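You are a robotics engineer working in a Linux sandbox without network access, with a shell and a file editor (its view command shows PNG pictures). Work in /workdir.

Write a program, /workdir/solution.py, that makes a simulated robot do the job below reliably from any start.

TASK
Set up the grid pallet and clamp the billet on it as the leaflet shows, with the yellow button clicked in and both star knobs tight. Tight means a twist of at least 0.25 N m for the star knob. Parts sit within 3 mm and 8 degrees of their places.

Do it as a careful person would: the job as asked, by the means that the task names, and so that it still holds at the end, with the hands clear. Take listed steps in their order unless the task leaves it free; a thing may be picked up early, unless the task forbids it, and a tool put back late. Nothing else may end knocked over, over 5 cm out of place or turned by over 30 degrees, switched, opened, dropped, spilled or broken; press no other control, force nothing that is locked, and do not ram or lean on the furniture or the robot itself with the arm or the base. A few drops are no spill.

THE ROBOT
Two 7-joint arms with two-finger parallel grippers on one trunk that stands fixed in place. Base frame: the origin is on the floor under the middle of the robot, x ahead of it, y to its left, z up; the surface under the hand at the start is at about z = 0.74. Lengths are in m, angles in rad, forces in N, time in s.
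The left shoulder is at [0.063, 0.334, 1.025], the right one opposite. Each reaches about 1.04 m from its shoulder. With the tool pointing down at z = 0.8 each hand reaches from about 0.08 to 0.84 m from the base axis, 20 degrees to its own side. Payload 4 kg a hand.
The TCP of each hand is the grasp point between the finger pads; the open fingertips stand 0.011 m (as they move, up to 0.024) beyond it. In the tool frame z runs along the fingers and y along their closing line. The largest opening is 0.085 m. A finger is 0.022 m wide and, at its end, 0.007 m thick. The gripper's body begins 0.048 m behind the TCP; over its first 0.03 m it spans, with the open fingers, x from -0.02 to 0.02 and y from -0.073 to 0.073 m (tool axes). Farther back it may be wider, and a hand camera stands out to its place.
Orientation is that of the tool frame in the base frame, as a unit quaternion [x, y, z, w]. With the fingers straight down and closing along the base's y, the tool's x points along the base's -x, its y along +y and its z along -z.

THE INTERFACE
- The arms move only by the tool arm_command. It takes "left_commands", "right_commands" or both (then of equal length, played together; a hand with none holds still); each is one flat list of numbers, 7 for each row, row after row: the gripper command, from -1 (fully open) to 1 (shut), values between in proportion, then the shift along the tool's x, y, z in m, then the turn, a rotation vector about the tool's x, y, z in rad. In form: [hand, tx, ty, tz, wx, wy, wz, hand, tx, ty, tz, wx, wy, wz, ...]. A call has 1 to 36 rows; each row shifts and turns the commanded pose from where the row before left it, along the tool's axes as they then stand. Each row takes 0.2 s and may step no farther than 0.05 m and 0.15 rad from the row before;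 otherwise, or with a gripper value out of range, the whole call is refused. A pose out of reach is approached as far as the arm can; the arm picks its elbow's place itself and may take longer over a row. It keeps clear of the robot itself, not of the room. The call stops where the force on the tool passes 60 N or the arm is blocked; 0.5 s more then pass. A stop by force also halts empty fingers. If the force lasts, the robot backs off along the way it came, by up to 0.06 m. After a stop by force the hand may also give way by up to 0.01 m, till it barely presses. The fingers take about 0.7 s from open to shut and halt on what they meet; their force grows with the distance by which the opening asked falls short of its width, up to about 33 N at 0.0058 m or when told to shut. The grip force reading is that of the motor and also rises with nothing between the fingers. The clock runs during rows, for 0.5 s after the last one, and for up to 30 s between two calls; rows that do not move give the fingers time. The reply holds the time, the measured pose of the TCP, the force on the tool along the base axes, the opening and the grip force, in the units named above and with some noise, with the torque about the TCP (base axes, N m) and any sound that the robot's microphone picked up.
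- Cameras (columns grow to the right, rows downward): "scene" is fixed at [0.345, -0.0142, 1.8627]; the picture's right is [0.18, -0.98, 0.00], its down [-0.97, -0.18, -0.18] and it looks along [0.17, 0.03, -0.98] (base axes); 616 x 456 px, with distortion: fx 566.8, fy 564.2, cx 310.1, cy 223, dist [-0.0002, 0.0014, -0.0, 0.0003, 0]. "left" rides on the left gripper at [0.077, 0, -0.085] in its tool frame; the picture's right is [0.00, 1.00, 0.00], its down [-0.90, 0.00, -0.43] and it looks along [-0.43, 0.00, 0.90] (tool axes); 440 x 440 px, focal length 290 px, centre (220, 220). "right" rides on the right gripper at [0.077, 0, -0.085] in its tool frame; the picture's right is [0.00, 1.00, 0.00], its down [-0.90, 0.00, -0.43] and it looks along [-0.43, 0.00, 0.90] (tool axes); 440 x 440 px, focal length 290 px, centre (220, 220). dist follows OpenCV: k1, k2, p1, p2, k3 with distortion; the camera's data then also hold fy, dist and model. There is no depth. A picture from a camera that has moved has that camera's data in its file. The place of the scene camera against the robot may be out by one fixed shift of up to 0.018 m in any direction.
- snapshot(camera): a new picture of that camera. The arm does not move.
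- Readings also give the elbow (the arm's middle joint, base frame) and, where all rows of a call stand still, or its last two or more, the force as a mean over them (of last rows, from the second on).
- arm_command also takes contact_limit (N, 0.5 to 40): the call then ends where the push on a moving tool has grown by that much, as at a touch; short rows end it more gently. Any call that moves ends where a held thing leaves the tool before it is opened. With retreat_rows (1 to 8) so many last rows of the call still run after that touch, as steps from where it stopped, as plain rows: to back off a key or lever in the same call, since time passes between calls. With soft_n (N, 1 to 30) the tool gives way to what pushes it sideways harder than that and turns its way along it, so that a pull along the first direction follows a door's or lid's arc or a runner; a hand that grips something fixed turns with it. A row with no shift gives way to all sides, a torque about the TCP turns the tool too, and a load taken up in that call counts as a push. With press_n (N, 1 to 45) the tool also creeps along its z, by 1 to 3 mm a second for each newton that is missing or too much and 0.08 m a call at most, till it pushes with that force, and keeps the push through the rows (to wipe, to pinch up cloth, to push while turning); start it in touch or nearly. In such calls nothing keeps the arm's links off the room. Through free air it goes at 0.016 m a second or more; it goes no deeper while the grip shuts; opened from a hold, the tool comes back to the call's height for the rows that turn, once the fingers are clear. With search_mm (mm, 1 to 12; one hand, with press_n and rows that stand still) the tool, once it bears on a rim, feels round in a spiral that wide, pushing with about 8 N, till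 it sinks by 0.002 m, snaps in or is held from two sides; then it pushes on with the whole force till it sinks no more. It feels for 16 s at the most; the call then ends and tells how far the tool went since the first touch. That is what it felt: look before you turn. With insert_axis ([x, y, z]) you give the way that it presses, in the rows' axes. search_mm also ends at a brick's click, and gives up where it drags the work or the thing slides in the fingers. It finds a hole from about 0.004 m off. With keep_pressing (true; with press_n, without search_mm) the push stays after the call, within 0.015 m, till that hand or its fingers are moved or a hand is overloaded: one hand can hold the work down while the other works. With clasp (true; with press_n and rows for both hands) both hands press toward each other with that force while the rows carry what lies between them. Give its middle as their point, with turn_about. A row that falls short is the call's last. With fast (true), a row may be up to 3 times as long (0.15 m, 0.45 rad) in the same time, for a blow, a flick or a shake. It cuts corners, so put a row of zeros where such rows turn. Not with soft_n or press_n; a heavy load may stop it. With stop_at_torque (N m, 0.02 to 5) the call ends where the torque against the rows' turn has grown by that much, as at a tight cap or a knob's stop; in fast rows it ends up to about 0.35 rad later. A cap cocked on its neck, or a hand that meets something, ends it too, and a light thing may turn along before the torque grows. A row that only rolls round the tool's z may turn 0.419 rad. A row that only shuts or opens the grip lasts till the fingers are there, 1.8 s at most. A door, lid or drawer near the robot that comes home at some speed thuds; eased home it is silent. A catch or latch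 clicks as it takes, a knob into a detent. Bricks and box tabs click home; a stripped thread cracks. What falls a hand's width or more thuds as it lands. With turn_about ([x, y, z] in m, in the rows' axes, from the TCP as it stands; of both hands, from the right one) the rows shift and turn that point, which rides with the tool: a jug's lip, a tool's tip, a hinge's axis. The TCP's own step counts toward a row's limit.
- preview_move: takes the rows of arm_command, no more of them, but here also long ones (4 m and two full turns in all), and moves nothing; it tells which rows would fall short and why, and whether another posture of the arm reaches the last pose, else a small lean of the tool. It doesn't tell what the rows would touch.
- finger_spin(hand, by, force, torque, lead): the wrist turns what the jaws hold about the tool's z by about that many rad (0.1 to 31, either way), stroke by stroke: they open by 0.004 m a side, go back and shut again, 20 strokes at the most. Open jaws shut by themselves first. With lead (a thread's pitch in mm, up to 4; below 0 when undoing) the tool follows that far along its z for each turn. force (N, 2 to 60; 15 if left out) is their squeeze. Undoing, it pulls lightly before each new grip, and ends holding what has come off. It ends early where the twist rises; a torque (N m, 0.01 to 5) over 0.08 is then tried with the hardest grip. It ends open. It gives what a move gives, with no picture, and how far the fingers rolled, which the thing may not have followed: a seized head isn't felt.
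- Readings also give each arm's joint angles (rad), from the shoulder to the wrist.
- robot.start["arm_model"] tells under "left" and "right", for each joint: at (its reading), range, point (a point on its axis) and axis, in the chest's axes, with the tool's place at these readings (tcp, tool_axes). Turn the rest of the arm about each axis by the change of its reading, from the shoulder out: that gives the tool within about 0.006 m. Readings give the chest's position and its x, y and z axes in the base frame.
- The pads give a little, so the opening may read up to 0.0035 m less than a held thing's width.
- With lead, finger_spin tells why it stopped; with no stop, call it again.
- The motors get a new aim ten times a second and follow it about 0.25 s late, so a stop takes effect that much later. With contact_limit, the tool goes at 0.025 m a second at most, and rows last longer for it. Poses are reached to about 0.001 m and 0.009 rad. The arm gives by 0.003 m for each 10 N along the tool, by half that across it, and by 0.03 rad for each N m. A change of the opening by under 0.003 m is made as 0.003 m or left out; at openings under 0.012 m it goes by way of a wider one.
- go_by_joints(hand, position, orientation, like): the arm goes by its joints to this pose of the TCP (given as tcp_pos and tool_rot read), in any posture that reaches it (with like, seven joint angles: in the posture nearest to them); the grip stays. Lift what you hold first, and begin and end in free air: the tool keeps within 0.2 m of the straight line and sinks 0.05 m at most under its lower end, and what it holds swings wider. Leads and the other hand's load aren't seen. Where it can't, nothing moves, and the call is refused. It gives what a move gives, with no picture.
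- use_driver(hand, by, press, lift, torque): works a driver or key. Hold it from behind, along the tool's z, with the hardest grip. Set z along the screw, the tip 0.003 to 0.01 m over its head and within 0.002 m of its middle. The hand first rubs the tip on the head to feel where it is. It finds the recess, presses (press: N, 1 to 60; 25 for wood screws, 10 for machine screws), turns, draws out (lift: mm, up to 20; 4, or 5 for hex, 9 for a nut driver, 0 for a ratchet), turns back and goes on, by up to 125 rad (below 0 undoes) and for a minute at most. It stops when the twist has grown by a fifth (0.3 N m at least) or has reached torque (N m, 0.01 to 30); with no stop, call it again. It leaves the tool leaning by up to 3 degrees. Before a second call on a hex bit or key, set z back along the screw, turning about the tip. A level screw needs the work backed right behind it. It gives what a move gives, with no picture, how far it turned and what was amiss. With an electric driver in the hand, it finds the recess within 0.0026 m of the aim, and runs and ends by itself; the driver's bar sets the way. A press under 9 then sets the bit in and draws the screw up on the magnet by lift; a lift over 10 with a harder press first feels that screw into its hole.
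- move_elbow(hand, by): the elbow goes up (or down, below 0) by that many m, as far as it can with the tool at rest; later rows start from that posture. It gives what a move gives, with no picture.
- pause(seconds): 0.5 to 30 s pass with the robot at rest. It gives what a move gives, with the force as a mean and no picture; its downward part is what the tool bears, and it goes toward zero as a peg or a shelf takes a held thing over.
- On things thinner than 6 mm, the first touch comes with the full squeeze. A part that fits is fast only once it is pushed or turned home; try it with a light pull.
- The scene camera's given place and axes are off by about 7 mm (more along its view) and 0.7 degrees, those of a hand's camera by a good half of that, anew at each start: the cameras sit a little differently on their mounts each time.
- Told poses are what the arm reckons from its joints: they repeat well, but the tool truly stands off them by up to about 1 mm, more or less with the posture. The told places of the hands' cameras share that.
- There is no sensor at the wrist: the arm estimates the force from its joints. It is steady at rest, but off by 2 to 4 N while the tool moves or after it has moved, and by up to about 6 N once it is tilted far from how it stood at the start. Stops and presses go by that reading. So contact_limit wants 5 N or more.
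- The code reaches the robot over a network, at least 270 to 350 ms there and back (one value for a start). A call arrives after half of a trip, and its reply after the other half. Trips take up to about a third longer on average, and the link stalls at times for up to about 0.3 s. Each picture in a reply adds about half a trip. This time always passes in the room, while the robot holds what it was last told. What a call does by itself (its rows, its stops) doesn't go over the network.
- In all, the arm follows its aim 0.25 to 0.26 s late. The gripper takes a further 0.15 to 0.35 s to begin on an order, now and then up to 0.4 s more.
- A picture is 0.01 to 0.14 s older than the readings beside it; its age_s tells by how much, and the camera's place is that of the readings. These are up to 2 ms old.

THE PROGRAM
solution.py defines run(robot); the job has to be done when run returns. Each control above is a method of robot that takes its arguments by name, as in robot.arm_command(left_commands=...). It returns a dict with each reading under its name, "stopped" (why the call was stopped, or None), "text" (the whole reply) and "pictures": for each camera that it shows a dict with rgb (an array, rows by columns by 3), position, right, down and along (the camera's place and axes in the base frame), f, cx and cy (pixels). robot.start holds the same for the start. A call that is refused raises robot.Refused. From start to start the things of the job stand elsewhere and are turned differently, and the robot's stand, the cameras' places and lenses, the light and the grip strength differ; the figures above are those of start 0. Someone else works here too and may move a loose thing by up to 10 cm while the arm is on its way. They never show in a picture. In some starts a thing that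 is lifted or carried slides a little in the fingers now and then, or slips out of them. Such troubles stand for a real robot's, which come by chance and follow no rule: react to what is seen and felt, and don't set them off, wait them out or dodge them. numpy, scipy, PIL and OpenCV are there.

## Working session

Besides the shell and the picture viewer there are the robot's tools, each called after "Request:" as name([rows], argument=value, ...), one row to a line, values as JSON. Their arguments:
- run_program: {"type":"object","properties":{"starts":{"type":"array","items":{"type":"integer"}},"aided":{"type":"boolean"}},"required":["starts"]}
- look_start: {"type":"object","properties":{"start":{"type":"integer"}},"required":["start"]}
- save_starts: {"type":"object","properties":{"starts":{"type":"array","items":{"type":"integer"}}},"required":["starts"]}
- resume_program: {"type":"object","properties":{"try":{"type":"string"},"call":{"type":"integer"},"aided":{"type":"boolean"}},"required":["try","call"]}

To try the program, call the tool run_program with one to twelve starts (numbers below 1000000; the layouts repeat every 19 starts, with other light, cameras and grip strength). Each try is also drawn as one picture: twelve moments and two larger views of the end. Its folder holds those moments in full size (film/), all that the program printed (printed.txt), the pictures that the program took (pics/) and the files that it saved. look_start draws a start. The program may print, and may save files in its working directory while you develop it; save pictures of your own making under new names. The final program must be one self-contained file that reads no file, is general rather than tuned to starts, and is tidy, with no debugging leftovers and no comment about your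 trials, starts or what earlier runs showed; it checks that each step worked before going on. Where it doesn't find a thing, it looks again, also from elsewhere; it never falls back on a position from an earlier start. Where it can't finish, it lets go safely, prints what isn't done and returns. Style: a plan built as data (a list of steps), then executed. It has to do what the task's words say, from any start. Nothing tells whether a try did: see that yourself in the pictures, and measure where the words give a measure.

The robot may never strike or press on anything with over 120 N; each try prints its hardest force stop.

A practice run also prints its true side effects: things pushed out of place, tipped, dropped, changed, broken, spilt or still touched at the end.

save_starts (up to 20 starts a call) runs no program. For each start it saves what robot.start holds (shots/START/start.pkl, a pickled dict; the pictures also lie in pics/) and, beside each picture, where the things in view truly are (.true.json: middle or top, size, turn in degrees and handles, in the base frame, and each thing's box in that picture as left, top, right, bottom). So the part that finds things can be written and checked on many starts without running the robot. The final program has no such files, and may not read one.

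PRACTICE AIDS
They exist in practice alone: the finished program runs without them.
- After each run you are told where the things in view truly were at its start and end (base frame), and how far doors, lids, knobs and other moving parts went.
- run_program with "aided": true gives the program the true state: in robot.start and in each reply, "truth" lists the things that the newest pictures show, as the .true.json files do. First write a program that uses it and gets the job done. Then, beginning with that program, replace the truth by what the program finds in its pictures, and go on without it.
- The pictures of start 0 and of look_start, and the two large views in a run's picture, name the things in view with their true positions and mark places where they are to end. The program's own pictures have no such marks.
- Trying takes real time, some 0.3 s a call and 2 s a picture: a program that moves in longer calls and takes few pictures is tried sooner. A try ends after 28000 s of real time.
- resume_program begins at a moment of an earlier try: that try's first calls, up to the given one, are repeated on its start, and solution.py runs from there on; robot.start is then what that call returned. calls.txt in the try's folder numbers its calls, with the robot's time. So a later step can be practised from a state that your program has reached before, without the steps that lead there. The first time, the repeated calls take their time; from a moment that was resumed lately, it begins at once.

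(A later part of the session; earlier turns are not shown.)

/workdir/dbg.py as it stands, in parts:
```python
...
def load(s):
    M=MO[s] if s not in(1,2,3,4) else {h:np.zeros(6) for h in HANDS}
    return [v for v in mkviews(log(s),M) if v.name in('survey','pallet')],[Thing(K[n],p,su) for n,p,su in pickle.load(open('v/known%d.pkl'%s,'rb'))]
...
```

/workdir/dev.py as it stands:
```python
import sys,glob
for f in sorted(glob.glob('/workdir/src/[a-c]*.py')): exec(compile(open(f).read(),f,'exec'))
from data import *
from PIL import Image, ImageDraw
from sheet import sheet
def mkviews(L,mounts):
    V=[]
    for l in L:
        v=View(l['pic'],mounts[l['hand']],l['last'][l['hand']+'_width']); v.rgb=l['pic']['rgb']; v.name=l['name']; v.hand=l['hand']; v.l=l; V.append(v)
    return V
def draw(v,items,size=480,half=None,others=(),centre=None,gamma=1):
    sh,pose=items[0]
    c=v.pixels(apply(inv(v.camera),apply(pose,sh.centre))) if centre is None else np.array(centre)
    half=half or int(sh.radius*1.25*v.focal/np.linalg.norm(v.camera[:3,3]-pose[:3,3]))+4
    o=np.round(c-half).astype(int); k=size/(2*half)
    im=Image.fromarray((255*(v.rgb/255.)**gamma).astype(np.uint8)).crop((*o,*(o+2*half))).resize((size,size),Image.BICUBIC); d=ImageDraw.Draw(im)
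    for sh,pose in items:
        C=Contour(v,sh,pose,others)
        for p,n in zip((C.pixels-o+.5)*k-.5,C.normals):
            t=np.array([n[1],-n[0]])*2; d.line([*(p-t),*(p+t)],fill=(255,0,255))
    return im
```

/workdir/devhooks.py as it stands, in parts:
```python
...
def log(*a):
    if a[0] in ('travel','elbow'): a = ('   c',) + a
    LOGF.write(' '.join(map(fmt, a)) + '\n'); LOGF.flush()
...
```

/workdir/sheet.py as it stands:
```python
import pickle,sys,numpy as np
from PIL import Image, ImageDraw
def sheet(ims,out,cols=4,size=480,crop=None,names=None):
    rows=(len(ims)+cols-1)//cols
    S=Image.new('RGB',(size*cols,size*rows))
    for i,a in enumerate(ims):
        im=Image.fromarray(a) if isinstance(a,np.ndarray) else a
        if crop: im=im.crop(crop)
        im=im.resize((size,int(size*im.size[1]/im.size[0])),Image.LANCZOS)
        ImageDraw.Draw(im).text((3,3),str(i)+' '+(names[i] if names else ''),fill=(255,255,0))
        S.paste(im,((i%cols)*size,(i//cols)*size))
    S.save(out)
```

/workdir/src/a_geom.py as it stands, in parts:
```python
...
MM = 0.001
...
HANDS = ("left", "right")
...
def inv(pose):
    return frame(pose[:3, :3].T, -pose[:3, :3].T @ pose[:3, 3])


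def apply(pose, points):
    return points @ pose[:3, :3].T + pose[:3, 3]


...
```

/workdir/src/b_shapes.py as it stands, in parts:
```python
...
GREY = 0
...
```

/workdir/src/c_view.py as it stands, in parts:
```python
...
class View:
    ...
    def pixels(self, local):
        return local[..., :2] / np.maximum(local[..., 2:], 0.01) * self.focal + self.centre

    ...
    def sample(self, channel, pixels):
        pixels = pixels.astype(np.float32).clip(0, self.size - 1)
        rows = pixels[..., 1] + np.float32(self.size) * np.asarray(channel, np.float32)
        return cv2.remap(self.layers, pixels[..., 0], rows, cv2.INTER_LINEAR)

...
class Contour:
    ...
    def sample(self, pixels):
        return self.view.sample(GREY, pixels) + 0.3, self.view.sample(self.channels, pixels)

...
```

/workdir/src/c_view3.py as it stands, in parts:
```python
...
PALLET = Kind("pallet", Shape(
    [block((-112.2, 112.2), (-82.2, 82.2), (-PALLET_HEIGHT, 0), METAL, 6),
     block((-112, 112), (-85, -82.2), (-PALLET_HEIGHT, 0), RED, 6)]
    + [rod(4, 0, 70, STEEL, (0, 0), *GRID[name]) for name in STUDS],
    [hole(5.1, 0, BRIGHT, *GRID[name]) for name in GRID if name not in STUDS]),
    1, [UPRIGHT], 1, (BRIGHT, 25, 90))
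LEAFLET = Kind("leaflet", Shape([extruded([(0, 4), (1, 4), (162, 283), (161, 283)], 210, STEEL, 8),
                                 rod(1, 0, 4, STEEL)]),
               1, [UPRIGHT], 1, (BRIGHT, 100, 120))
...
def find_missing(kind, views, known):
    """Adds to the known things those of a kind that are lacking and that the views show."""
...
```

```bash
cd /workdir; cat src/e_arm.py src/f_job.py
```

```text
# ---------------------------------------------------------------- the arms

MAX_ROWS = 36
PARK = {"left": frame(tool_rotation(0.4, 0.1), (0.42, 0.56, 1.04)),
        "right": frame(tool_rotation(-0.4, 0.1), (0.42, -0.56, 1.04))}


class Mishap(Exception):
    """Something didn't go as planned; the job can go on after a fresh look."""


def raised(pose, height):
    return shifted(pose, Z * height)


def is_near(a, b, distance, angle):
    return np.linalg.norm(a[:3, 3] - b[:3, 3]) < distance and np.linalg.norm(rotvec(a[:3, :3].T @ b[:3, :3])) < angle


def aimed(point, yaw, tilt, distance):
    """The tool's pose that has the point in the middle of its camera's picture."""
    tool = frame(tool_rotation(yaw, tilt), point)
    return shifted(tool, -tool[:3, :3] @ apply(CAMERA, Z * distance))


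def paths_between(start, end):
    """Ways from one pose to another: the yaw goes round either way, and the hand may straighten in between."""
    a, b = (np.r_[pose[:3, 3], tool_angles(pose[:3, :3])] for pose in (start, end))
    turn = wrap(b[3] - a[3])
    for b[3], straighten, draw_in in product(a[3] + np.array([turn, turn - 2 * np.pi * np.sign(turn)]), (0, 1), (0, 0.1, 0.2)):
        count = int(max(np.linalg.norm(b[:3] - a[:3]) / 0.02, np.linalg.norm(b[3:] - a[3:]) / 0.07)
                    + 6 * straighten + 60 * draw_in) // 2 * 2 + 2
        share = np.linspace(0, 1, count + 1)[:, None]
        points = a + (b - a) * share
        bulge = np.sin(np.pi * share)
        points[:, 4:] *= 1 - straighten * bulge
        points[:, :1] -= draw_in * bulge
        yield np.array([frame(tool_rotation(*point[3:]), point[:3]) for point in points])


class Arm:
    def __init__(self, robot, hand):
        self.robot, self.hand, self.reply = robot, hand, robot.start
        self.grip, self.mount = -1.0, np.zeros(6)
        self.load, self.held = None, None       # the thing in the fingers, and its pose in the tool frame

    def reading(self, name):
        return np.array(self.reply[f"{self.hand}_{name}"])

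    @property
    def pose(self):
        return frame(Rotation.from_quat(self.reading("tool_rot")).as_matrix(), self.reading("tcp_pos"))

    @property
    def joints(self):
        return self.reading("joint angles") * JOINT_SIGNS[self.hand]

    def follow(self, poses, step=0.045, **options):
        """Moves through the poses in straight lines; tells why it stopped short, if it did."""
        rows, here = [], self.pose
        for pose in poses:
            move, here = inv(here) @ pose, pose
            shift, turn = move[:3, 3], rotvec(move[:3, :3])
            count = int(max(np.linalg.norm(shift) / step, np.linalg.norm(turn) / 0.145)) + 1
            rows += [[self.grip, *rot(-turn * row / count) @ shift / count, *turn / count] for row in range(count)]
        for first in range(0, len(rows), MAX_ROWS):
            commands = np.round(rows[first:first + MAX_ROWS], 7).ravel().tolist()
            self.reply = self.robot.arm_command(**{f"{self.hand}_commands": commands}, **options)
            log_move(self, poses[-1], len(commands) // 7, options)  #DEV
            if self.reply["stopped"]:
                return self.reply["stopped"]
        return None

    def settle(self, goal, tolerance=0.3 * MM):
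        """Takes up what the joints' friction leaves between the tool and its goal."""
        for _ in range(4):
            if is_near(self.pose, goal, 5 * tolerance, 0.007) and np.linalg.norm((self.pose - goal)[:2, 3]) < tolerance:
                break
            self.follow([goal])

    def set_opening(self, opening, wait=True):
        self.grip = float(np.clip(1 - 2 * opening / FULL_OPENING, -1, 1))
        if wait:
            self.follow([self.pose])

    def look(self):
        picture = self.robot.snapshot(camera=self.hand)["pictures"][self.hand]
        view = View(picture, self.mount, float(self.reading("width")))
        log_view(self, view)  #DEV
        return view

    def straighten(self):
        """Brings the elbow back on top, from where it drifts as the arm moves."""
        if abs(self.joints[2]) > 0.45:
            self.reply = self.robot.move_elbow(hand=self.hand, by=0.3)
            log("elbow", self.joints)  #DEV

    def travel(self, goal, relief):
        """Goes up, across and down, as low as the relief allows and within the arm's reach."""
        self.straighten()
        points = hand_points(round(self.reading("width") / MM), round((1 - self.grip) / 2 * FULL_OPENING / MM))[::3]
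        if self.load:
            points = np.r_[points, apply(self.held, self.load.shape.edges[:, :3])]
        best, least = None, np.inf
        for path in paths_between(self.pose, goal):
            if len(path) / 20 >= least:
                continue
            lacking = 0.018 - relief.gaps(path, points)[:, -1]
            level = np.where(lacking > 0, path[:, 2, 3] + lacking, 0).max()
            lifts = (level - path[:, 2, 3]).clip(0)
            path[:, 2, 3] += lifts
            angles = np.unwrap(posture(self.hand, path), axis=0)
            angles[:, 6] += 2 * np.pi * np.round((self.joints[6] - angles[0, 6]) / (2 * np.pi))
            strains = np.minimum(strain(angles), 20)
            cost = len(path) / 20 + 10 * lifts.min() + 3 * lifts.mean() + strains.mean() + strains[len(path) // 4:].max() / 2
            if cost < least:
                best, least = (path, lifts), cost
        path, lifts = best
        log("travel", len(path), least, lifts.max())  #DEV
        poses = [path[0]] * 2 * int(lifts[0] > 0.003) + list(path[2::2]) + [path[-1], goal] * int(lifts[-1] > 0)
        stopped = self.follow(poses, step=0.049)
        if stopped or not is_near(self.pose, goal, 0.01, 0.06):
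            raise Mishap(f"the {self.hand} hand didn't get there: {stopped or 'out of reach'}")


# ---------------------------------------------------------------- the plan

class Step(NamedTuple):
    kind: Kind
    place: str
    seat: np.ndarray        # the part's pose on the pallet
    way: list               # its last stretch, as offsets from the seat in the pallet's axes (mm)
    finish: str = ""        # what makes it fast


def step_at(kind, name, height=0.0, yaw=0.0, way=((0, 0, PEG + 2.5),), finish=""):
    return Step(kind, name, flat(*GRID[name] * MM, height * MM, yaw), np.array(way), finish)


PLAN = [
    *(step_at(PAD, name) for name in ("C3", "E3", "C2", "E2")),
    *(step_at(PIN, name) for name in ("B2", "C4", "E4")),
    *(step_at(POST, name) for name in ("A3", "G3")),
    step_at(BUTTON, "G5", finish="click"),
    Step(BILLET, "the pads", flat(0, -7.5 * MM, 12 * MM), np.array([(2, -2.5, 61), (2, -2.5, 1.5), (-0.5, 0.7, 1.5)])),
    Step(JAW, "C1 and E1", flat(0, -60 * MM, 0), np.array([(0, -2.5, 38), (0, -2.5, PEG + 2.5), (0, 0, PEG + 2.5)])),
    *(step_at(STRAP, name, 36, yaw, [(0, 0, 36.5)]) for name, yaw in zip(STUDS, (0, np.pi))),
    *(step_at(WASHER, name, 50, way=[(0, 0, 22.5)]) for name in STUDS),
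    *(step_at(KNOB, name, 70, way=[(0, 0, 2.5)], finish="tighten") for name in STUDS),
]


# ---------------------------------------------------------------- doing it

SURVEY = {"right": (-0.08, -0.3, -0.52), "left": (0.42, 0.22, 0.02)}
ON_TABLE = np.diag([0.005, 0.005, 0.002, 0.005, 0.005, 0.1])
IN_HAND = np.diag([0.0015, 0.001, 0.003, 0.01, 0.05, 0.01])


class Job:
    def __init__(self, robot):
        self.robot = robot
        self.arms = {hand: Arm(robot, hand) for hand in HANDS}
        self.things, self.shunned = [], []

    @property
    def pallet(self):
        return self.things[0]

    def besides(self, thing):
        return [other for other in self.things if other is not thing]

    def travel(self, arm, goal):
        arm.travel(goal, Relief(self.besides(arm.load)))

    def take_arm(self, hand):
        """The arm of that hand, with the other one out of its way."""
        for arm in self.arms.values():
            if arm.hand != hand and not is_near(arm.pose, PARK[arm.hand], 0.03, 0.2):
                self.travel(arm, PARK[arm.hand])
        return self.arms[hand]

    # ---- looking

    def look_at(self, arm, point, yaw, tilt, distance=0.2):
        """A view of a point from the free and easy pose that is most like the one asked for."""
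        options = np.array(list(product(np.arange(-12, 12) * np.pi / 12, np.arange(-2, 5) * 0.2, (0, 0.05, 0.12))))
        tools = np.array([aimed(point, yaw + turn, tilt + lean, distance + back) for turn, lean, back in options])
        costs = strain(posture(arm.hand, tools)) + abs(options) @ [1, 2, 6]
        relief = Relief(self.besides(arm.load))
        for index in np.argsort(costs)[:np.isfinite(costs).sum()]:
            if relief.gaps(tools[[index]], hand_points(85))[0, -1] > 0.02:
                arm.travel(tools[index], relief)
                return arm.look()
        raise Mishap(f"the {arm.hand} hand can't look at {point.round(2)}")

    def survey(self, yaw=0.0, height=1.16):
        """Views of the whole table."""
        views = []
        for hand, ys in SURVEY.items():
            arm = self.arms[hand]
            arm.set_opening(FULL_OPENING, wait=False)
            for x, y, tilt in [(0.5, y, 0.3) for y in ys] + [(0.7, y, 0.42) for y in ys[::-1]]:
                self.travel(arm, aimed(np.array([x, y, height]), yaw, tilt, 0))
                views.append(arm.look())
            self.travel(arm, PARK[hand])
        return views

    def take_stock(self):
        """Finds the pallet, calibrates both cameras on it, and finds everything else."""
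        views = self.survey()
        for some in (views[:6], views[6:], views):
            found = []
            find_missing(PALLET, some, found)
            self.things = sorted(self.things + found, key=lambda thing: -thing.support)[:1]
        log_things(self.things)  #DEV
        find_missing(LEAFLET, views, self.things)
        for hand in HANDS:
            arm, top = self.take_arm(hand), self.pallet.pose[:3, 3]
            ahead = np.arctan2(*(top - SHOULDER[hand])[1::-1])
            near = [self.look_at(arm, top, ahead + turn, tilt, 0.27) for turn, tilt in ((1.4, 0.3), (0, 0.7), (0, 0.1), (-1.4, 0.3))]
            own = near + [view for view in views if view.mount is arm.mount]
            match = fit(PALLET.shape, self.pallet.pose, own, ON_TABLE * 3, (14, 10, 8, 6, 4, 3, 2, 1.5, 1.5), mount=arm.mount)
            self.pallet.pose = match.pose
            log("calibrated", hand, arm.mount * 1000, match.support, match.pose[:3, 3])  #DEV
            views += near
        del self.things[1:]
        for kind in KINDS:
            find_missing(kind, views, self.things)
        log_things(self.things)  #DEV

    def refit_pallet(self, views):
        match = fit(PALLET.shape, self.pallet.pose, views, ON_TABLE, (10, 7, 5, 3, 2, 1.5), self.things[1:])
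        log_fit("pallet", PALLET, self.pallet.pose, match, views)  #DEV
        move = match.pose @ inv(self.pallet.pose)
        for thing in self.things:
            if thing.placed or thing is self.pallet:
                thing.pose = move @ thing.pose

    def refit_load(self, arm, view):
        """Measures where the held part sits in the fingers."""
        pose = view.tool @ arm.held
        freedom = IN_HAND @ np.kron(np.eye(2), view.tool[:3, :3].T)
        match = max((fit(arm.load.shape, raised(pose, -slide), [view], freedom, (6, 4, 3, 2, 1.5)) for slide in (0, 0.004, 0.008)),
                    key=lambda match: match.evidence)
        log_fit("held", arm.load.kind, pose, match, [view], view.tool)  #DEV
        arm.load.pose, arm.held = match.pose, inv(view.tool) @ match.pose

    # ---- moving parts

    def plan(self, step):
        """The loose part that is easiest to bring to the step's place, and its first hop."""
        kind, grips = step.kind, grips_of(step.kind)
        usable = kind is not KNOB or (grips.poses[:, 2, 2] < -0.999) & (abs(grips.poses[:, 0, 3]) < MM)
        goal = Station(kind, self.pallet.pose @ step.seat, self.shunned, drop=4 * MM * (kind in (PAD, BUTTON)), usable=usable)
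        sources = {thing: Station(kind, thing.pose, self.shunned, np.inf)
                   for thing in self.things if thing.kind is kind and not thing.placed}
        reliefs = {thing: Relief(self.besides(thing), min(TABLE_Z, thing.corners[:, 2].min())) for thing in sources}
        plans = []
        for direct in (True, False):
            stops = [] if direct else stops_for(kind, self.pallet, Relief(self.things), self.shunned)
            for thing in sorted(sources, key=lambda thing: (sources[thing].picking + goal.putting).min()):
                hop = first_hop(sources[thing], goal, stops, reliefs[thing])
                plans += [(thing, hop)] if hop else []
                if hop and hop.cost < HOP_COST + 1.2:
                    break
            if any(hop.cost < 2 * HOP_COST + 1 for _, hop in plans):
                break
        if not plans:
            raise Mishap(f"no way to bring a {kind.name} there")
        return min(plans, key=lambda plan: plan[1].cost)

    def pick_up(self, arm, thing, hop):
        tool = hop.source @ hop.grip
        yaw, tilt, _ = tool_angles(tool[:3, :3])
        arm.set_opening(opening_for(hop.width), wait=False)
        views = [self.look_at(arm, thing.centre, yaw, 0.05 if tilt > 0.25 else 0.45, 0.17 + thing.shape.radius)]
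        fingers = apply(tool, pinch_points(hop.width))
        rise = thing.corners[:, 2].max() - fingers[:, 2].min() + 0.02
        self.travel(arm, raised(tool, rise))
        views.append(arm.look())
        seen = recognise(thing.kind, thing.centre, views, self.besides(thing), 0.008)
        match = fit(thing.shape, seen.pose, views, FREE * [1, 1, 1, 0.1, 0.1, 1], others=self.besides(thing))
        log_fit("pick", thing.kind, thing.pose, match, views)  #DEV
        if match.support < 0.4:
            self.things.remove(thing)
            raise Mishap(f"the {thing.kind.name} isn't where it was")
        thing.pose = like_pose(thing.kind, match.pose, hop.source)
        if not is_near(thing.pose @ hop.grip, tool, 0.008, 0.2):
            raise Mishap(f"the {thing.kind.name} lies otherwise than it seemed")
        tool = thing.pose @ hop.grip
        arm.follow([raised(tool, rise - 0.012)])
        arm.settle(raised(tool, rise - 0.016), 0.3 * MM if hop.width > 0.08 else 0.6 * MM)
        if arm.follow([tool], step=0.004, contact_limit=7) and arm.pose[2, 3] > tool[2, 3] + 2 * MM:
            arm.follow([raised(arm.pose, rise)])
            self.shunned.append(tool)
            raise Mishap(f"the fingers met something beside the {thing.kind.name}")
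        arm.settle(tool, 1 * MM)
        arm.set_opening(0)
        arm.load, arm.held = thing, inv(arm.pose) @ thing.pose
        if abs(arm.reading("width") - hop.width + MM) > 4 * MM:
            arm.load = None
            arm.set_opening(opening_for(hop.width))
            arm.follow([raised(arm.pose, rise)])
            raise Mishap(f"the grip on the {thing.kind.name} failed")
        centre = apply(arm.held, thing.shape.centre) - apply(inv(hop.grip), thing.shape.centre)
        arm.held = shifted(arm.held, -Y * centre[1])
        arm.follow([raised(arm.pose, 0.02)], step=0.01)

    def put_down(self, arm, hop, step):
        thing = arm.load
        seat = inv(self.pallet.pose) @ hop.target
        way = step.way if hop.last else np.array([(0, 0, 4 + hop.drop / MM)])

        def tool_at(offset):
            target = self.pallet.pose @ shifted(seat, np.multiply(offset, MM)) if hop.last else raised(hop.target, offset[2] * MM)
            return target @ inv(arm.held)

        self.travel(arm, tool_at(way[0] + [0, 0, 6]))
        for _ in range(3):
            view = arm.look()
            self.refit_load(arm, view)
            if hop.last:
                self.refit_pallet([view])
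            arm.follow([tool_at(way[0])])
            for offset in way:
                if len(way) > 1:
                    arm.follow([tool_at(offset)], step=0.005, contact_limit=8)
            arm.settle(tool_at(way[-1]))
            arm.follow([tool_at([*way[-1][:2], hop.drop / MM or -1])], step=0.002, contact_limit=6)
            if arm.pose[2, 3] > tool_at([0, 0, 3.5 + hop.drop / MM / 2])[2, 3] and hop.last:
                arm.follow([arm.pose] * 3, press_n=8, search_mm=4, insert_axis=(-arm.pose[2, :3]).tolist())
            log("seated at", (arm.pose - tool_at([0, 0, 0]))[:3, 3] * 1000)  #DEV
            if arm.pose[2, 3] < tool_at([0, 0, 3.5 + hop.drop / MM / 2])[2, 3] or not hop.last:
                break
            arm.follow([raised(arm.pose, 0.01), tool_at(way[0] + [0, 0, 6])])
        thing.pose = arm.pose @ arm.held
        if hop.last and step.finish == "tighten":
            self.tighten(arm)
        arm.set_opening(opening_for(hop.width))
        arm.load = None
        fingers = apply(arm.pose, pinch_points(hop.width))
        arm.follow([raised(arm.pose, thing.corners[:, 2].max() - fingers[:, 2].min() + 0.025)], step=0.015)
        view = arm.look()
        if hop.last:
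            self.refit_pallet([view])
        expected = self.pallet.pose @ seat if hop.last else hop.target
        match = fit(thing.shape, expected, [view], FREE * [1, 1, 1, 0.1, 0.1, 1], (8, 6, 4, 3, 2, 1.5), self.besides(thing))
        log_fit("placed", thing.kind, expected, match, [view])  #DEV
        thing.pose, thing.placed = expected, hop.last

    def tighten(self, arm):
        for _ in range(4):
            arm.reply = self.robot.finger_spin(hand=arm.hand, by=31, force=20, torque=0.4, lead=1.25)
            log("spin", arm.reply["text"])  #DEV
            if arm.reply["stopped"]:
                break

    def click(self, thing):
        top = apply(thing.pose, Z * 0.015)
        options = [(hand, frame(tool_rotation(yaw, tilt), top)) for hand in HANDS
                   for yaw in np.arange(24) * np.pi / 12 for tilt in (0, 0.25, 0.5, 0.75)]
        options = [(hand, shifted(tool, -tool[:3, :3] @ [-0.009 * (tool[2, 0] > 0.1), 0, fingertip(0)])) for hand, tool in options]
        relief = Relief(self.besides(thing))
        hand, tool = min(options, key=lambda option: strain(posture(*option)) + 3 * option[1][2, 0] + relief.crowding(option[1][None], 0)[0])
        arm = self.take_arm(hand)
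        arm.set_opening(0, wait=False)
        self.travel(arm, raised(tool, 0.02))
        arm.follow([raised(tool, -0.003)], step=0.003, contact_limit=6)
        arm.follow([arm.pose] * 8, press_n=35, insert_axis=(-arm.pose[2, :3]).tolist())
        log("click", (arm.pose - tool)[:3, 3] * 1000, arm.reply["text"])  #DEV
        arm.follow([raised(tool, 0.03)], step=0.015)

    def carry_out(self, step):
        for _ in range(8):
            try:
                thing, hop = self.plan(step)
                log_hop(step, thing, hop)  #DEV
                arm = self.take_arm(hop.hand)
                self.pick_up(arm, thing, hop)
                self.put_down(arm, hop, step)
                if thing.placed:
                    if step.finish == "click":
                        self.click(thing)
                    return True
            except Mishap as mishap:
                print(f"{step.kind.name} to {step.place}: {mishap}")
                log("MISHAP", mishap)  #DEV
                if any(arm.load for arm in self.arms.values()):
                    return False
        return False


def like_pose(kind, pose, like):
    """Of the poses in which a part looks the same as in this one, the one most like another."""
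    if kind.symmetry == 0:
        return frame(turn_onto(like[:3, 2], pose[:3, 2]) @ like[:3, :3], pose[:3, 3])
    return max(pose @ spins_of(kind), key=lambda other: np.sum(other[:3, :3] * like[:3, :3]))


def run(robot):
    job = Job(robot)
    first = dev_begin(job)  #DEV
    if not job.things:  #DEV
        job.take_stock()
    for index, step in enumerate(PLAN):
        if not dev_step(job, index, first): continue  #DEV
        if not job.carry_out(step):
            break
    for hand, arm in job.arms.items():
        job.travel(arm, PARK[hand])
    dev_end(job)  #DEV
```

```bash
cd /workdir; ls runs | tail -12; ls runs/011_start1 runs/011_start1/pics | head -70; cat off.py pl.py fv.py; ls v | head -80; cat runs/011_start1/log.txt | cut -c1-260 | tail -60
```

```text
008_start6
008_start7
008_start8
008_start9
009_start0
009_start17
009_start18
011_start1
011_start2
011_start3
011_start4
012_start0
runs/011_start1:
calls.txt
film
film.png
fits.pkl
log.txt
pics
printed.txt
solution.py
state00.pkl
state01.pkl
state02.pkl
state99.pkl

runs/011_start1/pics:
000_left.json
000_left.png
000_right.json
000_right.png
000_scene.json
000_scene.png
004_right.json
004_right.png
007_right.json
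007_right.png
011_right.json
011_right.png
015_right.json
015_right.png
017_right.json
017_right.png
020_right.json
020_right.png
026_left.json
026_left.png
028_left.json
028_left.png
031_left.json
031_left.png
033_left.json
033_left.png
036_left.json
036_left.png
038_left.json
038_left.png
043_left.json
043_left.png
045_left.json
045_left.png
048_left.json
048_left.png
052_left.json
052_left.png
059_right.json
059_right.png
061_right.json
061_right.png
064_right.json
064_right.png
066_right.json
066_right.png
073_left.json
073_left.png
075_left.json
075_left.png
083_left.json
083_left.png
093_left.json
093_left.png
098_right.json
import sys,glob
for f in sorted(glob.glob('/workdir/src/*.py')): exec(compile(open(f).read(),f,'exec'))
DEV_RUN=False; LAST=99; RESUME=None
exec(open('/workdir/devhooks.py').read())
K={k.name:k for k in KINDS}
from off import *
import off
class R: start={}
def sim(s,things):
    job=Job.__new__(Job); job.things=things; job.shunned=[]
    out=[]; T=time.time()
    for step in PLAN:
        o=step.kind.name.split()[-1]+step.place[:2]+':'
        for i in range(5):
            try: thing,hop=job.plan(step)
            except Mishap as m: o+='FAIL'; break
            if VERB: log_hop(step,thing,hop)
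            if i==0: o+='%.0f'%hop.cost
            o+=hop.hand[0]+'%.0f/%.0f'%tuple(np.degrees(tool_angles((p@hop.grip)[:3,:3])[1]) for p in (hop.source,hop.target))
            o+='d' if hop.drop else ''
            thing.pose=hop.target
            if hop.last: thing.placed=True; break
        if i or 'FAIL' in o or hop.cost>4.6 and step.kind is not WASHER: out.append(o)
    print(s,'%.0fs'%(time.time()-T),' '.join(out),flush=True)
VERB='v' in sys.argv
for s in [a for a in sys.argv[1:] if a!='v']:
    if s.isdigit(): things=[Thing(K[n],p,su) for n,p,su in pickle.load(open('v/known%s.pkl'%s,'rb'))]
    else: things=unpack(pickle.load(open(s,'rb'))['things'])
    sim(s,things)
"""fv.py run fit fit ... -> v/a.png"""
from off import *
import json
from PIL import Image, ImageDraw
from sheet import sheet
class Run:
    def __init__(s,name):
        s.dir=glob.glob('/workdir/runs/*%s*'%name if '_' not in name else '/workdir/runs/'+name)[0]
        s.V,s.F=pickle.load(open(s.dir+'/fits.pkl','rb')); s.cache={}
        s.files=[f for f in sorted(glob.glob(s.dir+'/pics/*.png'),key=lambda f:int(os.path.basename(f).split('_')[0])) if not os.path.basename(f).startswith('000')][-len(s.V):]
    def view(s,i):
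        if i not in s.cache:
            f=s.files[i]; j=json.load(open(f[:-3]+'json')); m=s.V[i]
            j['rgb']=np.array(Image.open(f).convert('RGB'))
            v=View(j,m['mount'],m['opening']); v.rgb=j['rgb']; v.index=i; s.cache[i]=v
        return s.cache[i]
    def views(s,f): return [s.view(i) for i in f['views']]
def overlay(v,shape,poses,others=(),size=300,label='',half=None):
    pose=poses[-1]
    c=v.pixels(apply(inv(v.camera),apply(pose,shape.centre))); half=half or int(shape.radius*1.4*v.focal/np.linalg.norm(v.camera[:3,3]-pose[:3,3]))+8
    if half>200: half=220; c=np.array([220,220])
    o=np.round(c-half).astype(int); k=size/(2*half)
    im=Image.fromarray((255*(v.rgb/255.)**0.8).astype(np.uint8)).crop((*o,*(o+2*half))).resize((size,size),Image.BICUBIC); d=ImageDraw.Draw(im)
    for pose,col in zip(poses[::-1],[(255,0,255),(0,255,255)]):
        C=Contour(v,shape,pose,others)
        for p,n in zip((C.pixels-o+.5)*k-.5,C.normals):
            t=np.array([n[1],-n[0]])*(2 if col[0] else 0.4); d.line([*(p-t),*(p+t)],fill=col)
    d.text((3,15),label,fill=(255,255,255)); return im
if __name__=='__main__':
    ims=[]
    for a in sys.argv[1:]:
        if '_' in a: R=Run(a); continue
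        f=R.F[int(a)]
        ims+=[overlay(v,K[f['kind']].shape,[f['prior'],f['pose']],label='#%s %s'%(a,f['label'])) for v in R.views(f)]
    sheet(ims,'v/a.png',min(len(ims),5),300)
a.png
b.png
known0.pkl
known1.pkl
known10.pkl
known11.pkl
known12.pkl
known13.pkl
known14.pkl
known15.pkl
known16.pkl
known17.pkl
known18.pkl
known2.pkl
known3.pkl
known4.pkl
known5.pkl
known6.pkl
known7.pkl
known8.pkl
known9.pkl
o1.txt
o2.txt
sc0.png
sc12.png
sc18.png
sc6.png
 fit#6 pick rest pad s0.74 d [0.5 0.2 1.1] r [ 0.  -0.   0.5]
   c85 t203 r n1  err [-0.2  0.1  0.8] [ 1  1 -2] F [1. 0. 1.] w25.2 q [ 0.4  1.   0.1  1.  -0.1  1.1  0.1] right joints allow a turn about the tool's z of: [3.316, -3.491]
   c86 t204 r n1  err [-0.3 -0.  -0.7] [ 1  3 -2] F [ 0. -0.  2.] w25.2 q [ 0.4  1.   0.1  1.  -0.1  1.1  0.1] right joints allow a turn about the tool's z of: [3.316, -3.491]
   c87 t206 r n3 {'contact_limit': 7} err [0.3 0.1 0.1] [-4 -2  3] F [ 1. -0.  2.] w25.2 q [ 0.4  1.1  0.1  1.  -0.1  1.1  0.1] right joints allow a turn about the tool's z of: [3.316, -3.491]
   c88 t207 r n1  err [0.1 0.1 0.1] [0 0 0] F [ 1. -0.  2.] w17.5 q [ 0.4  1.1  0.1  1.  -0.1  1.1  0.1] right joints allow a turn about the tool's z of: [3.316, -3.491]
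   c89 t208 r n3  err [-0.3  0.1  0.2] [0 0 0] F [ 1. -3. -1.] w17.5 q [ 0.4  1.   0.1  1.  -0.1  1.1  0.1] right joints allow a turn about the tool's z of: [3.316, -3.491]
travel 27 2.204 0.077
   c90 t213 r n19  err [ 0.4  0.  -0.3] [ 0 -2  4] F [0. 1. 1.] w17.5 q [ 0.7  0.7 -0.3  1.6  0.2  0.8  1.7] right joints allow a turn about the tool's z of: [2.094, -5.76]
 fit#7 held rest pad s0.43 d [0.3 0.2 9.6] r [0.  1.3 0. ]
 fit#8 pallet pallet s0.89 d [-1.1  0.5 -0.1] r [ 0.1  0.1 -0.2]
   c92 t215 r n1  err [ 0.  -0.8 -2. ] [-19  -5   2] F [ 0. -2.  1.] w0.0 q [ 0.6  0.7 -0.3  1.6  0.3  0.8  1.7] right joints allow a turn about the tool's z of: [2.094, -5.76] | stopped in row 1 (right hand): the held thing left the tool; the commanded pose i
   c93 t216 r n1  err [0.5 0.5 0.3] [0 0 2] F [ 0. -2. -0.] w0.0 q [ 0.6  0.7 -0.3  1.6  0.3  0.8  1.6] right joints allow a turn about the tool's z of: [2.094, -5.76]
   c94 t217 r n1  err [-0.2  0.   0.2] [ 2 -1  2] F [ 1. -1. -1.] w0.0 q [ 0.6  0.7 -0.3  1.6  0.3  0.8  1.6] right joints allow a turn about the tool's z of: [2.094, -5.76]
   c95 t219 r n8 {'contact_limit': 6} err [-0.6 -0.3 -0.2] [ 0  0 -8] F [-1. -1.  1.] w0.0 q [ 0.6  0.7 -0.3  1.7  0.3  0.8  1.6] right joints allow a turn about the tool's z of: [2.094, -5.76]
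seated at [-0.571 -0.254 -1.222]
   c96 t221 r n1  err [-0.1 -0.1 -0.1] [0 0 0] F [-1. -1.  1.] w25.9 q [ 0.6  0.7 -0.3  1.7  0.3  0.8  1.6] right joints allow a turn about the tool's z of: [2.094, -5.76]
   c97 t222 r n2  err [ 0.6 -0.3  0.5] [0 0 0] F [-1. -0. -0.] w25.9 q [ 0.6  0.7 -0.3  1.6  0.3  0.8  1.6] right joints allow a turn about the tool's z of: [2.094, -5.76]
 fit#9 pallet pallet s0.91 d [-0.   0.  -0.1] r [0. 0. 0.]
 fit#10 placed rest pad s0.66 d [ 0.1  1.3 -2.1] r [-0.1 -0.  -0.5]
STEP 2 call 98 real 283
HOP c98 rest pad C2 left last cost 4.2 from [0.443 0.259 0.751] [-50.  -0.   0.] to [ 0.472 -0.038  0.764] [20. -0. -0.] w17
travel 27 1.371 0.052
   c99 t229 r n16  err [1.3 1.8 0.7] [2 4 5] F [ 0. -2. -1.] w25.9 q [-0.3  0.2 -0.3  1.6  0.1  1.2 -0.3] right joints allow a turn about the tool's z of: [4.363, -2.967]
travel 25 1.425 0.000
   c100 t232 l n12  err [ 0.1 -1.  -0.1] [ 4 -1  1] F [-2.  1.  1.] w25.7 q [ 0.7  0.6 -0.5  2.2 -0.5  0.3  1.8] left joints allow a turn about the tool's z of: [2.967, -5.585]
elbow [ 0.59   0.552 -0.447  2.239 -0.642  0.354  1.946]
travel 9 0.779 0.000
   c103 t236 l n4  err [0.2 0.3 0.2] [-4  2  3] F [-1. -2.  1.] w25.7 q [-0.5  0.6  0.4  2.  -0.4  0.6  1.1] left joints allow a turn about the tool's z of: [3.491, -4.887]
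 fit#11 pick rest pad s0.76 d [-0.1  0.7 -0.3] r [-0.   0.  -0.5]
   c105 t238 l n1  err [ 0.2 -0.8 -0.4] [-2  0  1] F [-1. -1.  2.] w25.7 q [-0.4  0.6  0.4  2.  -0.4  0.6  1.1] left joints allow a turn about the tool's z of: [3.491, -4.887]
   c106 t239 l n1  err [-0.2  0.8 -0.1] [-2  0  1] F [-2.  0.  1.] w25.7 q [-0.4  0.6  0.4  2.  -0.4  0.6  1.1] left joints allow a turn about the tool's z of: [3.491, -4.887]
   c107 t240 l n1  err [ 0.5 -0.4  0.2] [  6  -1 -11] F [-3.  1.  0.] w25.7 q [-0.5  0.6  0.4  2.  -0.4  0.6  1.1] left joints allow a turn about the tool's z of: [3.491, -4.887]
   c108 t241 l n1  err [-0.7 -0.2  0.2] [-2  0  1] F [-1. -2.  1.] w25.7 q [-0.4  0.6  0.4  2.  -0.4  0.6  1.1] left joints allow a turn about the tool's z of: [3.491, -4.887]
   c109 t242 l n1  err [ 0.3 -0.4  0.3] [-2  0  1] F [-1. -1.  0.] w25.7 q [-0.4  0.6  0.4  2.  -0.4  0.6  1.1] left joints allow a turn about the tool's z of: [3.491, -4.887]
   c110 t243 l n3 {'contact_limit': 7} err [-0.3  1.  -0.4] [-3  3 -2] F [-1. -1.  2.] w25.7 q [-0.4  0.6  0.3  2.1 -0.4  0.5  1.1] left joints allow a turn about the tool's z of: [3.491, -4.887]
   c111 t244 l n1  err [ 0.5 -0.3 -0.1] [ 8 -2  1] F [-0.  0.  0.] w25.7 q [-0.4  0.6  0.4  2.  -0.4  0.5  1.1] left joints allow a turn about the tool's z of: [3.491, -4.887]
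   c112 t245 l n1  err [0.4 0.1 0.4] [-2  0  1] F [-0. -1.  0.] w25.7 q [-0.4  0.6  0.3  2.  -0.4  0.5  1.1] left joints allow a turn about the tool's z of: [3.491, -4.887]
   c113 t246 l n1  err [-0.2  0.   0.1] [0 0 0] F [-0. -1.  0.] w17.5 q [-0.4  0.6  0.3  2.  -0.4  0.5  1.1] left joints allow a turn about the tool's z of: [3.491, -4.887]
   c114 t248 l n2  err [-0.9  0.   0.1] [ 0  0 -3] F [-1. -0. -2.] w17.5 q [-0.4  0.6  0.4  2.  -0.4  0.6  1.1] left joints allow a turn about the tool's z of: [3.491, -4.887]
travel 19 1.281 0.038
   c115 t251 l n13  err [ 1.8 -0.4 -0. ] [-2 -1  3] F [ 0. -2. -0.] w17.5 q [-1.1  0.9  0.7  1.4 -0.7  1.  -0.6] left joints allow a turn about the tool's z of: [4.887, -2.793]
 fit#12 held rest pad s0.64 d [-0.6  0.  -1.4] r [-0.   1.8  0. ]
 fit#13 pallet pallet s0.92 d [ 0.7 -1.3  0.6] r [0.  0.  0.1]
   c117 t253 l n1  err [ 0.   0.3 -0.2] [-2 -3  0] F [0. 0. 0.] w17.5 q [-1.1  0.9  0.7  1.4 -0.7  1.1 -0.6] left joints allow a turn about the tool's z of: [4.887, -2.793]
   c118 t254 l n1  err [ 0.   0.3 -0.3] [ 0 -2  0] F [-0.  1. -0.] w17.5 q [-1.1  0.9  0.7  1.4 -0.7  1.1 -0.6] left joints allow a turn about the tool's z of: [4.712, -2.793]
   c119 t255 l n1  err [-0.4 -0.5  0.9] [2 6 0] F [ 0. -1.  0.] w17.5 q [-1.1  0.9  0.7  1.4 -0.7  1.1 -0.6] left joints allow a turn about the tool's z of: [4.712, -2.793]
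   c120 t256 l n1  err [ 0.4  0.3 -0. ] [-2 -3  2] F [-0.  1. -1.] w17.5 q [-1.1  0.9  0.7  1.4 -0.7  1.1 -0.6] left joints allow a turn about the tool's z of: [4.887, -2.793]
   c121 t257 l n1  err [ 0.4  0.5 -0.2] [ 0 -2  2] F [-0.  2. -1.] w17.5 q [-1.1  0.9  0.7  1.4 -0.7  1.1 -0.6] left joints allow a turn about the tool's z of: [4.712, -2.793]
   c122 t259 l n8 {'contact_limit': 6} err [-0.6  0.3  1.8] [ 4 -4  0] F [-1.  1.  2.] w17.5 q [-1.1  0.9  0.7  1.4 -0.7  1.  -0.6] left joints allow a turn about the tool's z of: [4.712, -2.793] | stopped in row 8 (left hand): the force on the tool changed by
seated at [-0.562  0.348  0.759]
   c123 t261 l n1  err [-0.1 -1.   0.4] [ 0  8 -8] F [-1.  0.  1.] w25.7 q [-1.1  0.9  0.7  1.4 -0.7  1.1 -0.6] left joints allow a turn about the tool's z of: [4.712, -2.793]
   c124 t262 l n3  err [0.  0.1 0.6] [0 0 0] F [-1. -1. -1.] w25.7 q [-1.1  0.9  0.7  1.4 -0.6  1.1 -0.6] left joints allow a turn about the tool's z of: [4.712, -2.793]
 fit#14 pallet pallet s0.93 d [ 0.1  0.2 -0.1] r [0. 0. 0.]
 fit#15 placed rest pad s0.75 d [-1.6 -0.7 -1.7] r [ 0.  -0.   0.3]
elbow [-0.897  0.815  0.339  1.389 -0.321  1.012 -0.826]
travel 33 1.669 0.050
   c127 t270 l n19  err [-2.   1.  -2.2] [ 0  2 -1] F [-1. -2. -1.] w25.7 q [ 0.1  0.3  0.7  1.6 -0.2  1.2  0.4] left joints allow a turn about the tool's z of: [2.793, -4.363]
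travel 3 0.150 0.000
   c128 t271 r n1  err [-0.1 -0.1 -0.3] [2 4 5] F [ 1. -2. -1.] w25.9 q [-0.3  0.2 -0.3  1.6  0.1  1.2 -0.3] right joints allow a turn about the tool's z of: [4.363, -2.967]
END real 335
```

View /workdir/start0/pics/000_scene.png

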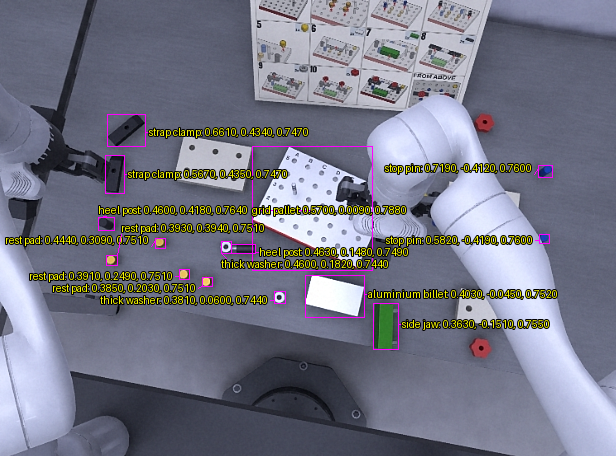

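```bash
cd /workdir; ls runs shots | tr '\n' ' '; cat data.py; cat sheet.py; cat det.py; ls runs/00[1-7]*/pics | head -120 | tr '\n' ' '
```

```text
runs: 002_start16 003_start0 004_start0 005_start0 006_start0 007_start1 007_start2 007_start3 007_start4 008_start10 008_start11 008_start12 008_start13 008_start14 008_start15 008_start16 008_start5 008_start6 008_start7 008_start8 008_start9 009_start0 009_start17 009_start18 011_start1 011_start2 011_start3 011_start4 012_start0  shots: 0 1 10 11 12 13 14 15 16 17 18 19 2 22 3 4 5 6 7 8 9 import pickle,json,glob,numpy as np
np.set_printoptions(precision=3,suppress=True,linewidth=200)
def log(s):
    return pickle.load(open(glob.glob('/workdir/runs/00[789]_start%d/log.pkl'%s)[0],'rb'))
def truth(s):
    out=[]
    for c in ('scene','left','right'):
        for t in json.load(open('/workdir/shots/%d/pics/000_%s.true.json'%(s,c)))['things']:
            if not any(o['name']==t['name'] and o['centre']==t['centre'] for o in out): out.append(t)
    return out
import pickle,sys,numpy as np
from PIL import Image, ImageDraw
def sheet(ims,out,cols=4,size=480,crop=None,names=None):
    rows=(len(ims)+cols-1)//cols
    S=Image.new('RGB',(size*cols,size*rows))
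    for i,a in enumerate(ims):
        im=Image.fromarray(a) if isinstance(a,np.ndarray) else a
        if crop: im=im.crop(crop)
        im=im.resize((size,int(size*im.size[1]/im.size[0])),Image.LANCZOS)
        ImageDraw.Draw(im).text((3,3),str(i)+' '+(names[i] if names else ''),fill=(255,255,0))
        S.paste(im,((i%cols)*size,(i//cols)*size))
    S.save(out)
from dev import *
import time
MO=pickle.load(open('mounts.pkl','rb'))
N={'grid pallet':'pallet','aluminium billet':'billet','thick washer':'washer'}
for s in map(int,sys.argv[1:]):
    M=MO[s] if s not in(1,2,3,4) else {h:np.zeros(6) for h in HANDS}
    V=[v for v in mkviews(log(s),M) if v.name in('survey','pallet')]; known=[]; T=[]
    for fam in KINDS:
        t=time.time(); find_missing(fam,V,known); T.append(round(time.time()-t))
    tr=truth(s); o=[]
    for k in known:
        c=[t for t in tr if N.get(t['name'],t['name'])==k.kind.name]; tilt=np.degrees(np.arccos(k.pose[2,2].clip(-1,1)))
        if c:
            t=min(c,key=lambda t:np.linalg.norm(k.centre-t['centre'])); e=np.linalg.norm(k.centre-t['centre'])*1000
            if e>3 or abs(tilt-t['tilt'])>6 or k.support<SURE: o.append('%s s%.2f e%.0f t%.0f/%d'%(k.kind.name,k.support,e,tilt,t['tilt']))
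        elif k.support<SURE: o.append('%s s%.2f t%.0f'%(k.kind.name,k.support,tilt))
    miss=[k.name for k in KINDS if sum(t.kind is k for t in known)<k.count]
    print(s,sum(T),'MISS' if miss else '',miss,o,flush=True)
    pickle.dump([(k.kind.name,k.pose,k.support) for k in known],open('v/known%d.pkl'%s,'wb'))
runs/002_start16/pics: 000_left.json 000_left.png 000_right.json 000_right.png 000_scene.json 000_scene.png  runs/003_start0/pics: 000_left.json 000_left.png 000_right.json 000_right.png 000_scene.json 000_scene.png 002_scene.json 002_scene.png 004_right.json 004_right.png 007_right.json 007_right.png 009_right.json 009_right.png 011_right.json 011_right.png 014_right.json 014_right.png 016_right.json 016_right.png 019_right.json 019_right.png  runs/004_start0/pics: 000_left.json 000_left.png 000_right.json 000_right.png 000_scene.json 000_scene.png 004_right.json 004_right.png 006_right.json 006_right.png 009_right.json 009_right.png 011_right.json 011_right.png 014_right.json 014_right.png 016_right.json 016_right.png 018_right.json 018_right.png 021_right.json 021_right.png 023_right.json 023_right.png 026_right.json 026_right.png 028_right.json 028_right.png 030_right.json 030_right.png  runs/005_start0/pics: 000_left.json 000_left.png 000_right.json 000_right.png 000_scene.json 000_scene.png 003_right.json 003_right.png 006_right.json 006_right.png 008_right.json 008_right.png 011_right.json 011_right.png 013_right.json 013_right.png 015_right.json 015_right.png 018_right.json 018_right.png 022_right.json 022_right.png 024_right.json 024_right.png 027_right.json 027_right.png 029_right.json 029_right.png 033_right.json 033_right.png 035_right.json 035_right.png 038_right.json 038_right.png 042_right.json 042_right.png 046_right.json 046_right.png 048_right.json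 048_right.png 053_left.json 053_left.png 056_left.json 056_left.png 060_left.json 060_left.png 063_left.json 063_left.png 067_left.json 067_left.png 070_left.json 070_left.png  runs/006_start0/pics: 000_left.json 
```

```bash
cd /workdir; cat dev.py; cat > lf.py <<'E'
from dev import *
from PIL import Image
from sheet import sheet
MO=pickle.load(open('mounts.pkl','rb'))
ims=[]
for s in map(int,sys.argv[1:]):
    kn=pickle.load(open('v/known%d.pkl'%s,'rb'))
    pose=[p for n,p,_ in kn if n=='leaflet'][0]
    L=log_(s) if 'log_' in globals() else log(s)
    print(type(L), L[0].keys() if isinstance(L,list) else L.keys())
    break
E
python3 lf.py 0
```

```text
import sys,glob
for f in sorted(glob.glob('/workdir/src/[a-c]*.py')): exec(compile(open(f).read(),f,'exec'))
from data import *
from PIL import Image, ImageDraw
from sheet import sheet
def mkviews(L,mounts):
    V=[]
    for l in L:
        v=View(l['pic'],mounts[l['hand']],l['last'][l['hand']+'_width']); v.rgb=l['pic']['rgb']; v.name=l['name']; v.hand=l['hand']; v.l=l; V.append(v)
    return V
def draw(v,items,size=480,half=None,others=(),centre=None,gamma=1):
    sh,pose=items[0]
    c=v.pixels(apply(inv(v.camera),apply(pose,sh.centre))) if centre is None else np.array(centre)
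    half=half or int(sh.radius*1.25*v.focal/np.linalg.norm(v.camera[:3,3]-pose[:3,3]))+4
    o=np.round(c-half).astype(int); k=size/(2*half)
    im=Image.fromarray((255*(v.rgb/255.)**gamma).astype(np.uint8)).crop((*o,*(o+2*half))).resize((size,size),Image.BICUBIC); d=ImageDraw.Draw(im)
    for sh,pose in items:
        C=Contour(v,sh,pose,others)
        for p,n in zip((C.pixels-o+.5)*k-.5,C.normals):
            t=np.array([n[1],-n[0]])*2; d.line([*(p-t),*(p+t)],fill=(255,0,255))
    return imTraceback (most recent call last):
  File "/workdir/lf.py", line 8, in <module>
    pose=[p for n,p,_ in kn if n=='leaflet'][0]
         ~~~~~~~~~~~~~~~~~~~~~~~~~~~~~~~~~~~^^^
IndexError: list index out of range
```

```bash
cd /workdir; export OMP_NUM_THREADS=1 OPENBLAS_NUM_THREADS=1; cat > lf.py <<'E'
from dev import *
import cv2
MO=pickle.load(open('mounts.pkl','rb'))
ims=[]
for s in map(int,sys.argv[1:]):
    M=MO[s] if s not in(1,2,3,4) else {h:np.zeros(6) for h in HANDS}
    V=mkviews(log(s),M); W=[v for v in V if v.name in('survey','pallet')]; known=[]
    for k in (PALLET,LEAFLET): find_missing(k,W,known)
    pose=known[1].pose
    u,w=np.meshgrid(np.linspace(210,-210,630),np.linspace(1,0,483))
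    P=np.stack([162*w,u,4+279*w],-1)*MM; P=apply(pose,P)
    best=None
    for v in V:
        px=v.pixels(apply(inv(v.camera),P)).astype(np.float32)
        ok=np.isfinite(v.sample(GREY,px))
        sc=ok.mean()*np.linalg.norm(px[240,300]-px[240,320])**.5*np.linalg.norm(px[240,300]-px[260,300])**.5
        if best is None or sc>best[0]: best=(sc,cv2.remap(v.rgb,px[...,0],px[...,1],cv2.INTER_CUBIC))
    ims.append(best[1])
sheet(ims,'v/a.png',3,630,names=sys.argv[1:])
E
python3 lf.py 0 1 2 3 5 6
```

```text
(no output)
```

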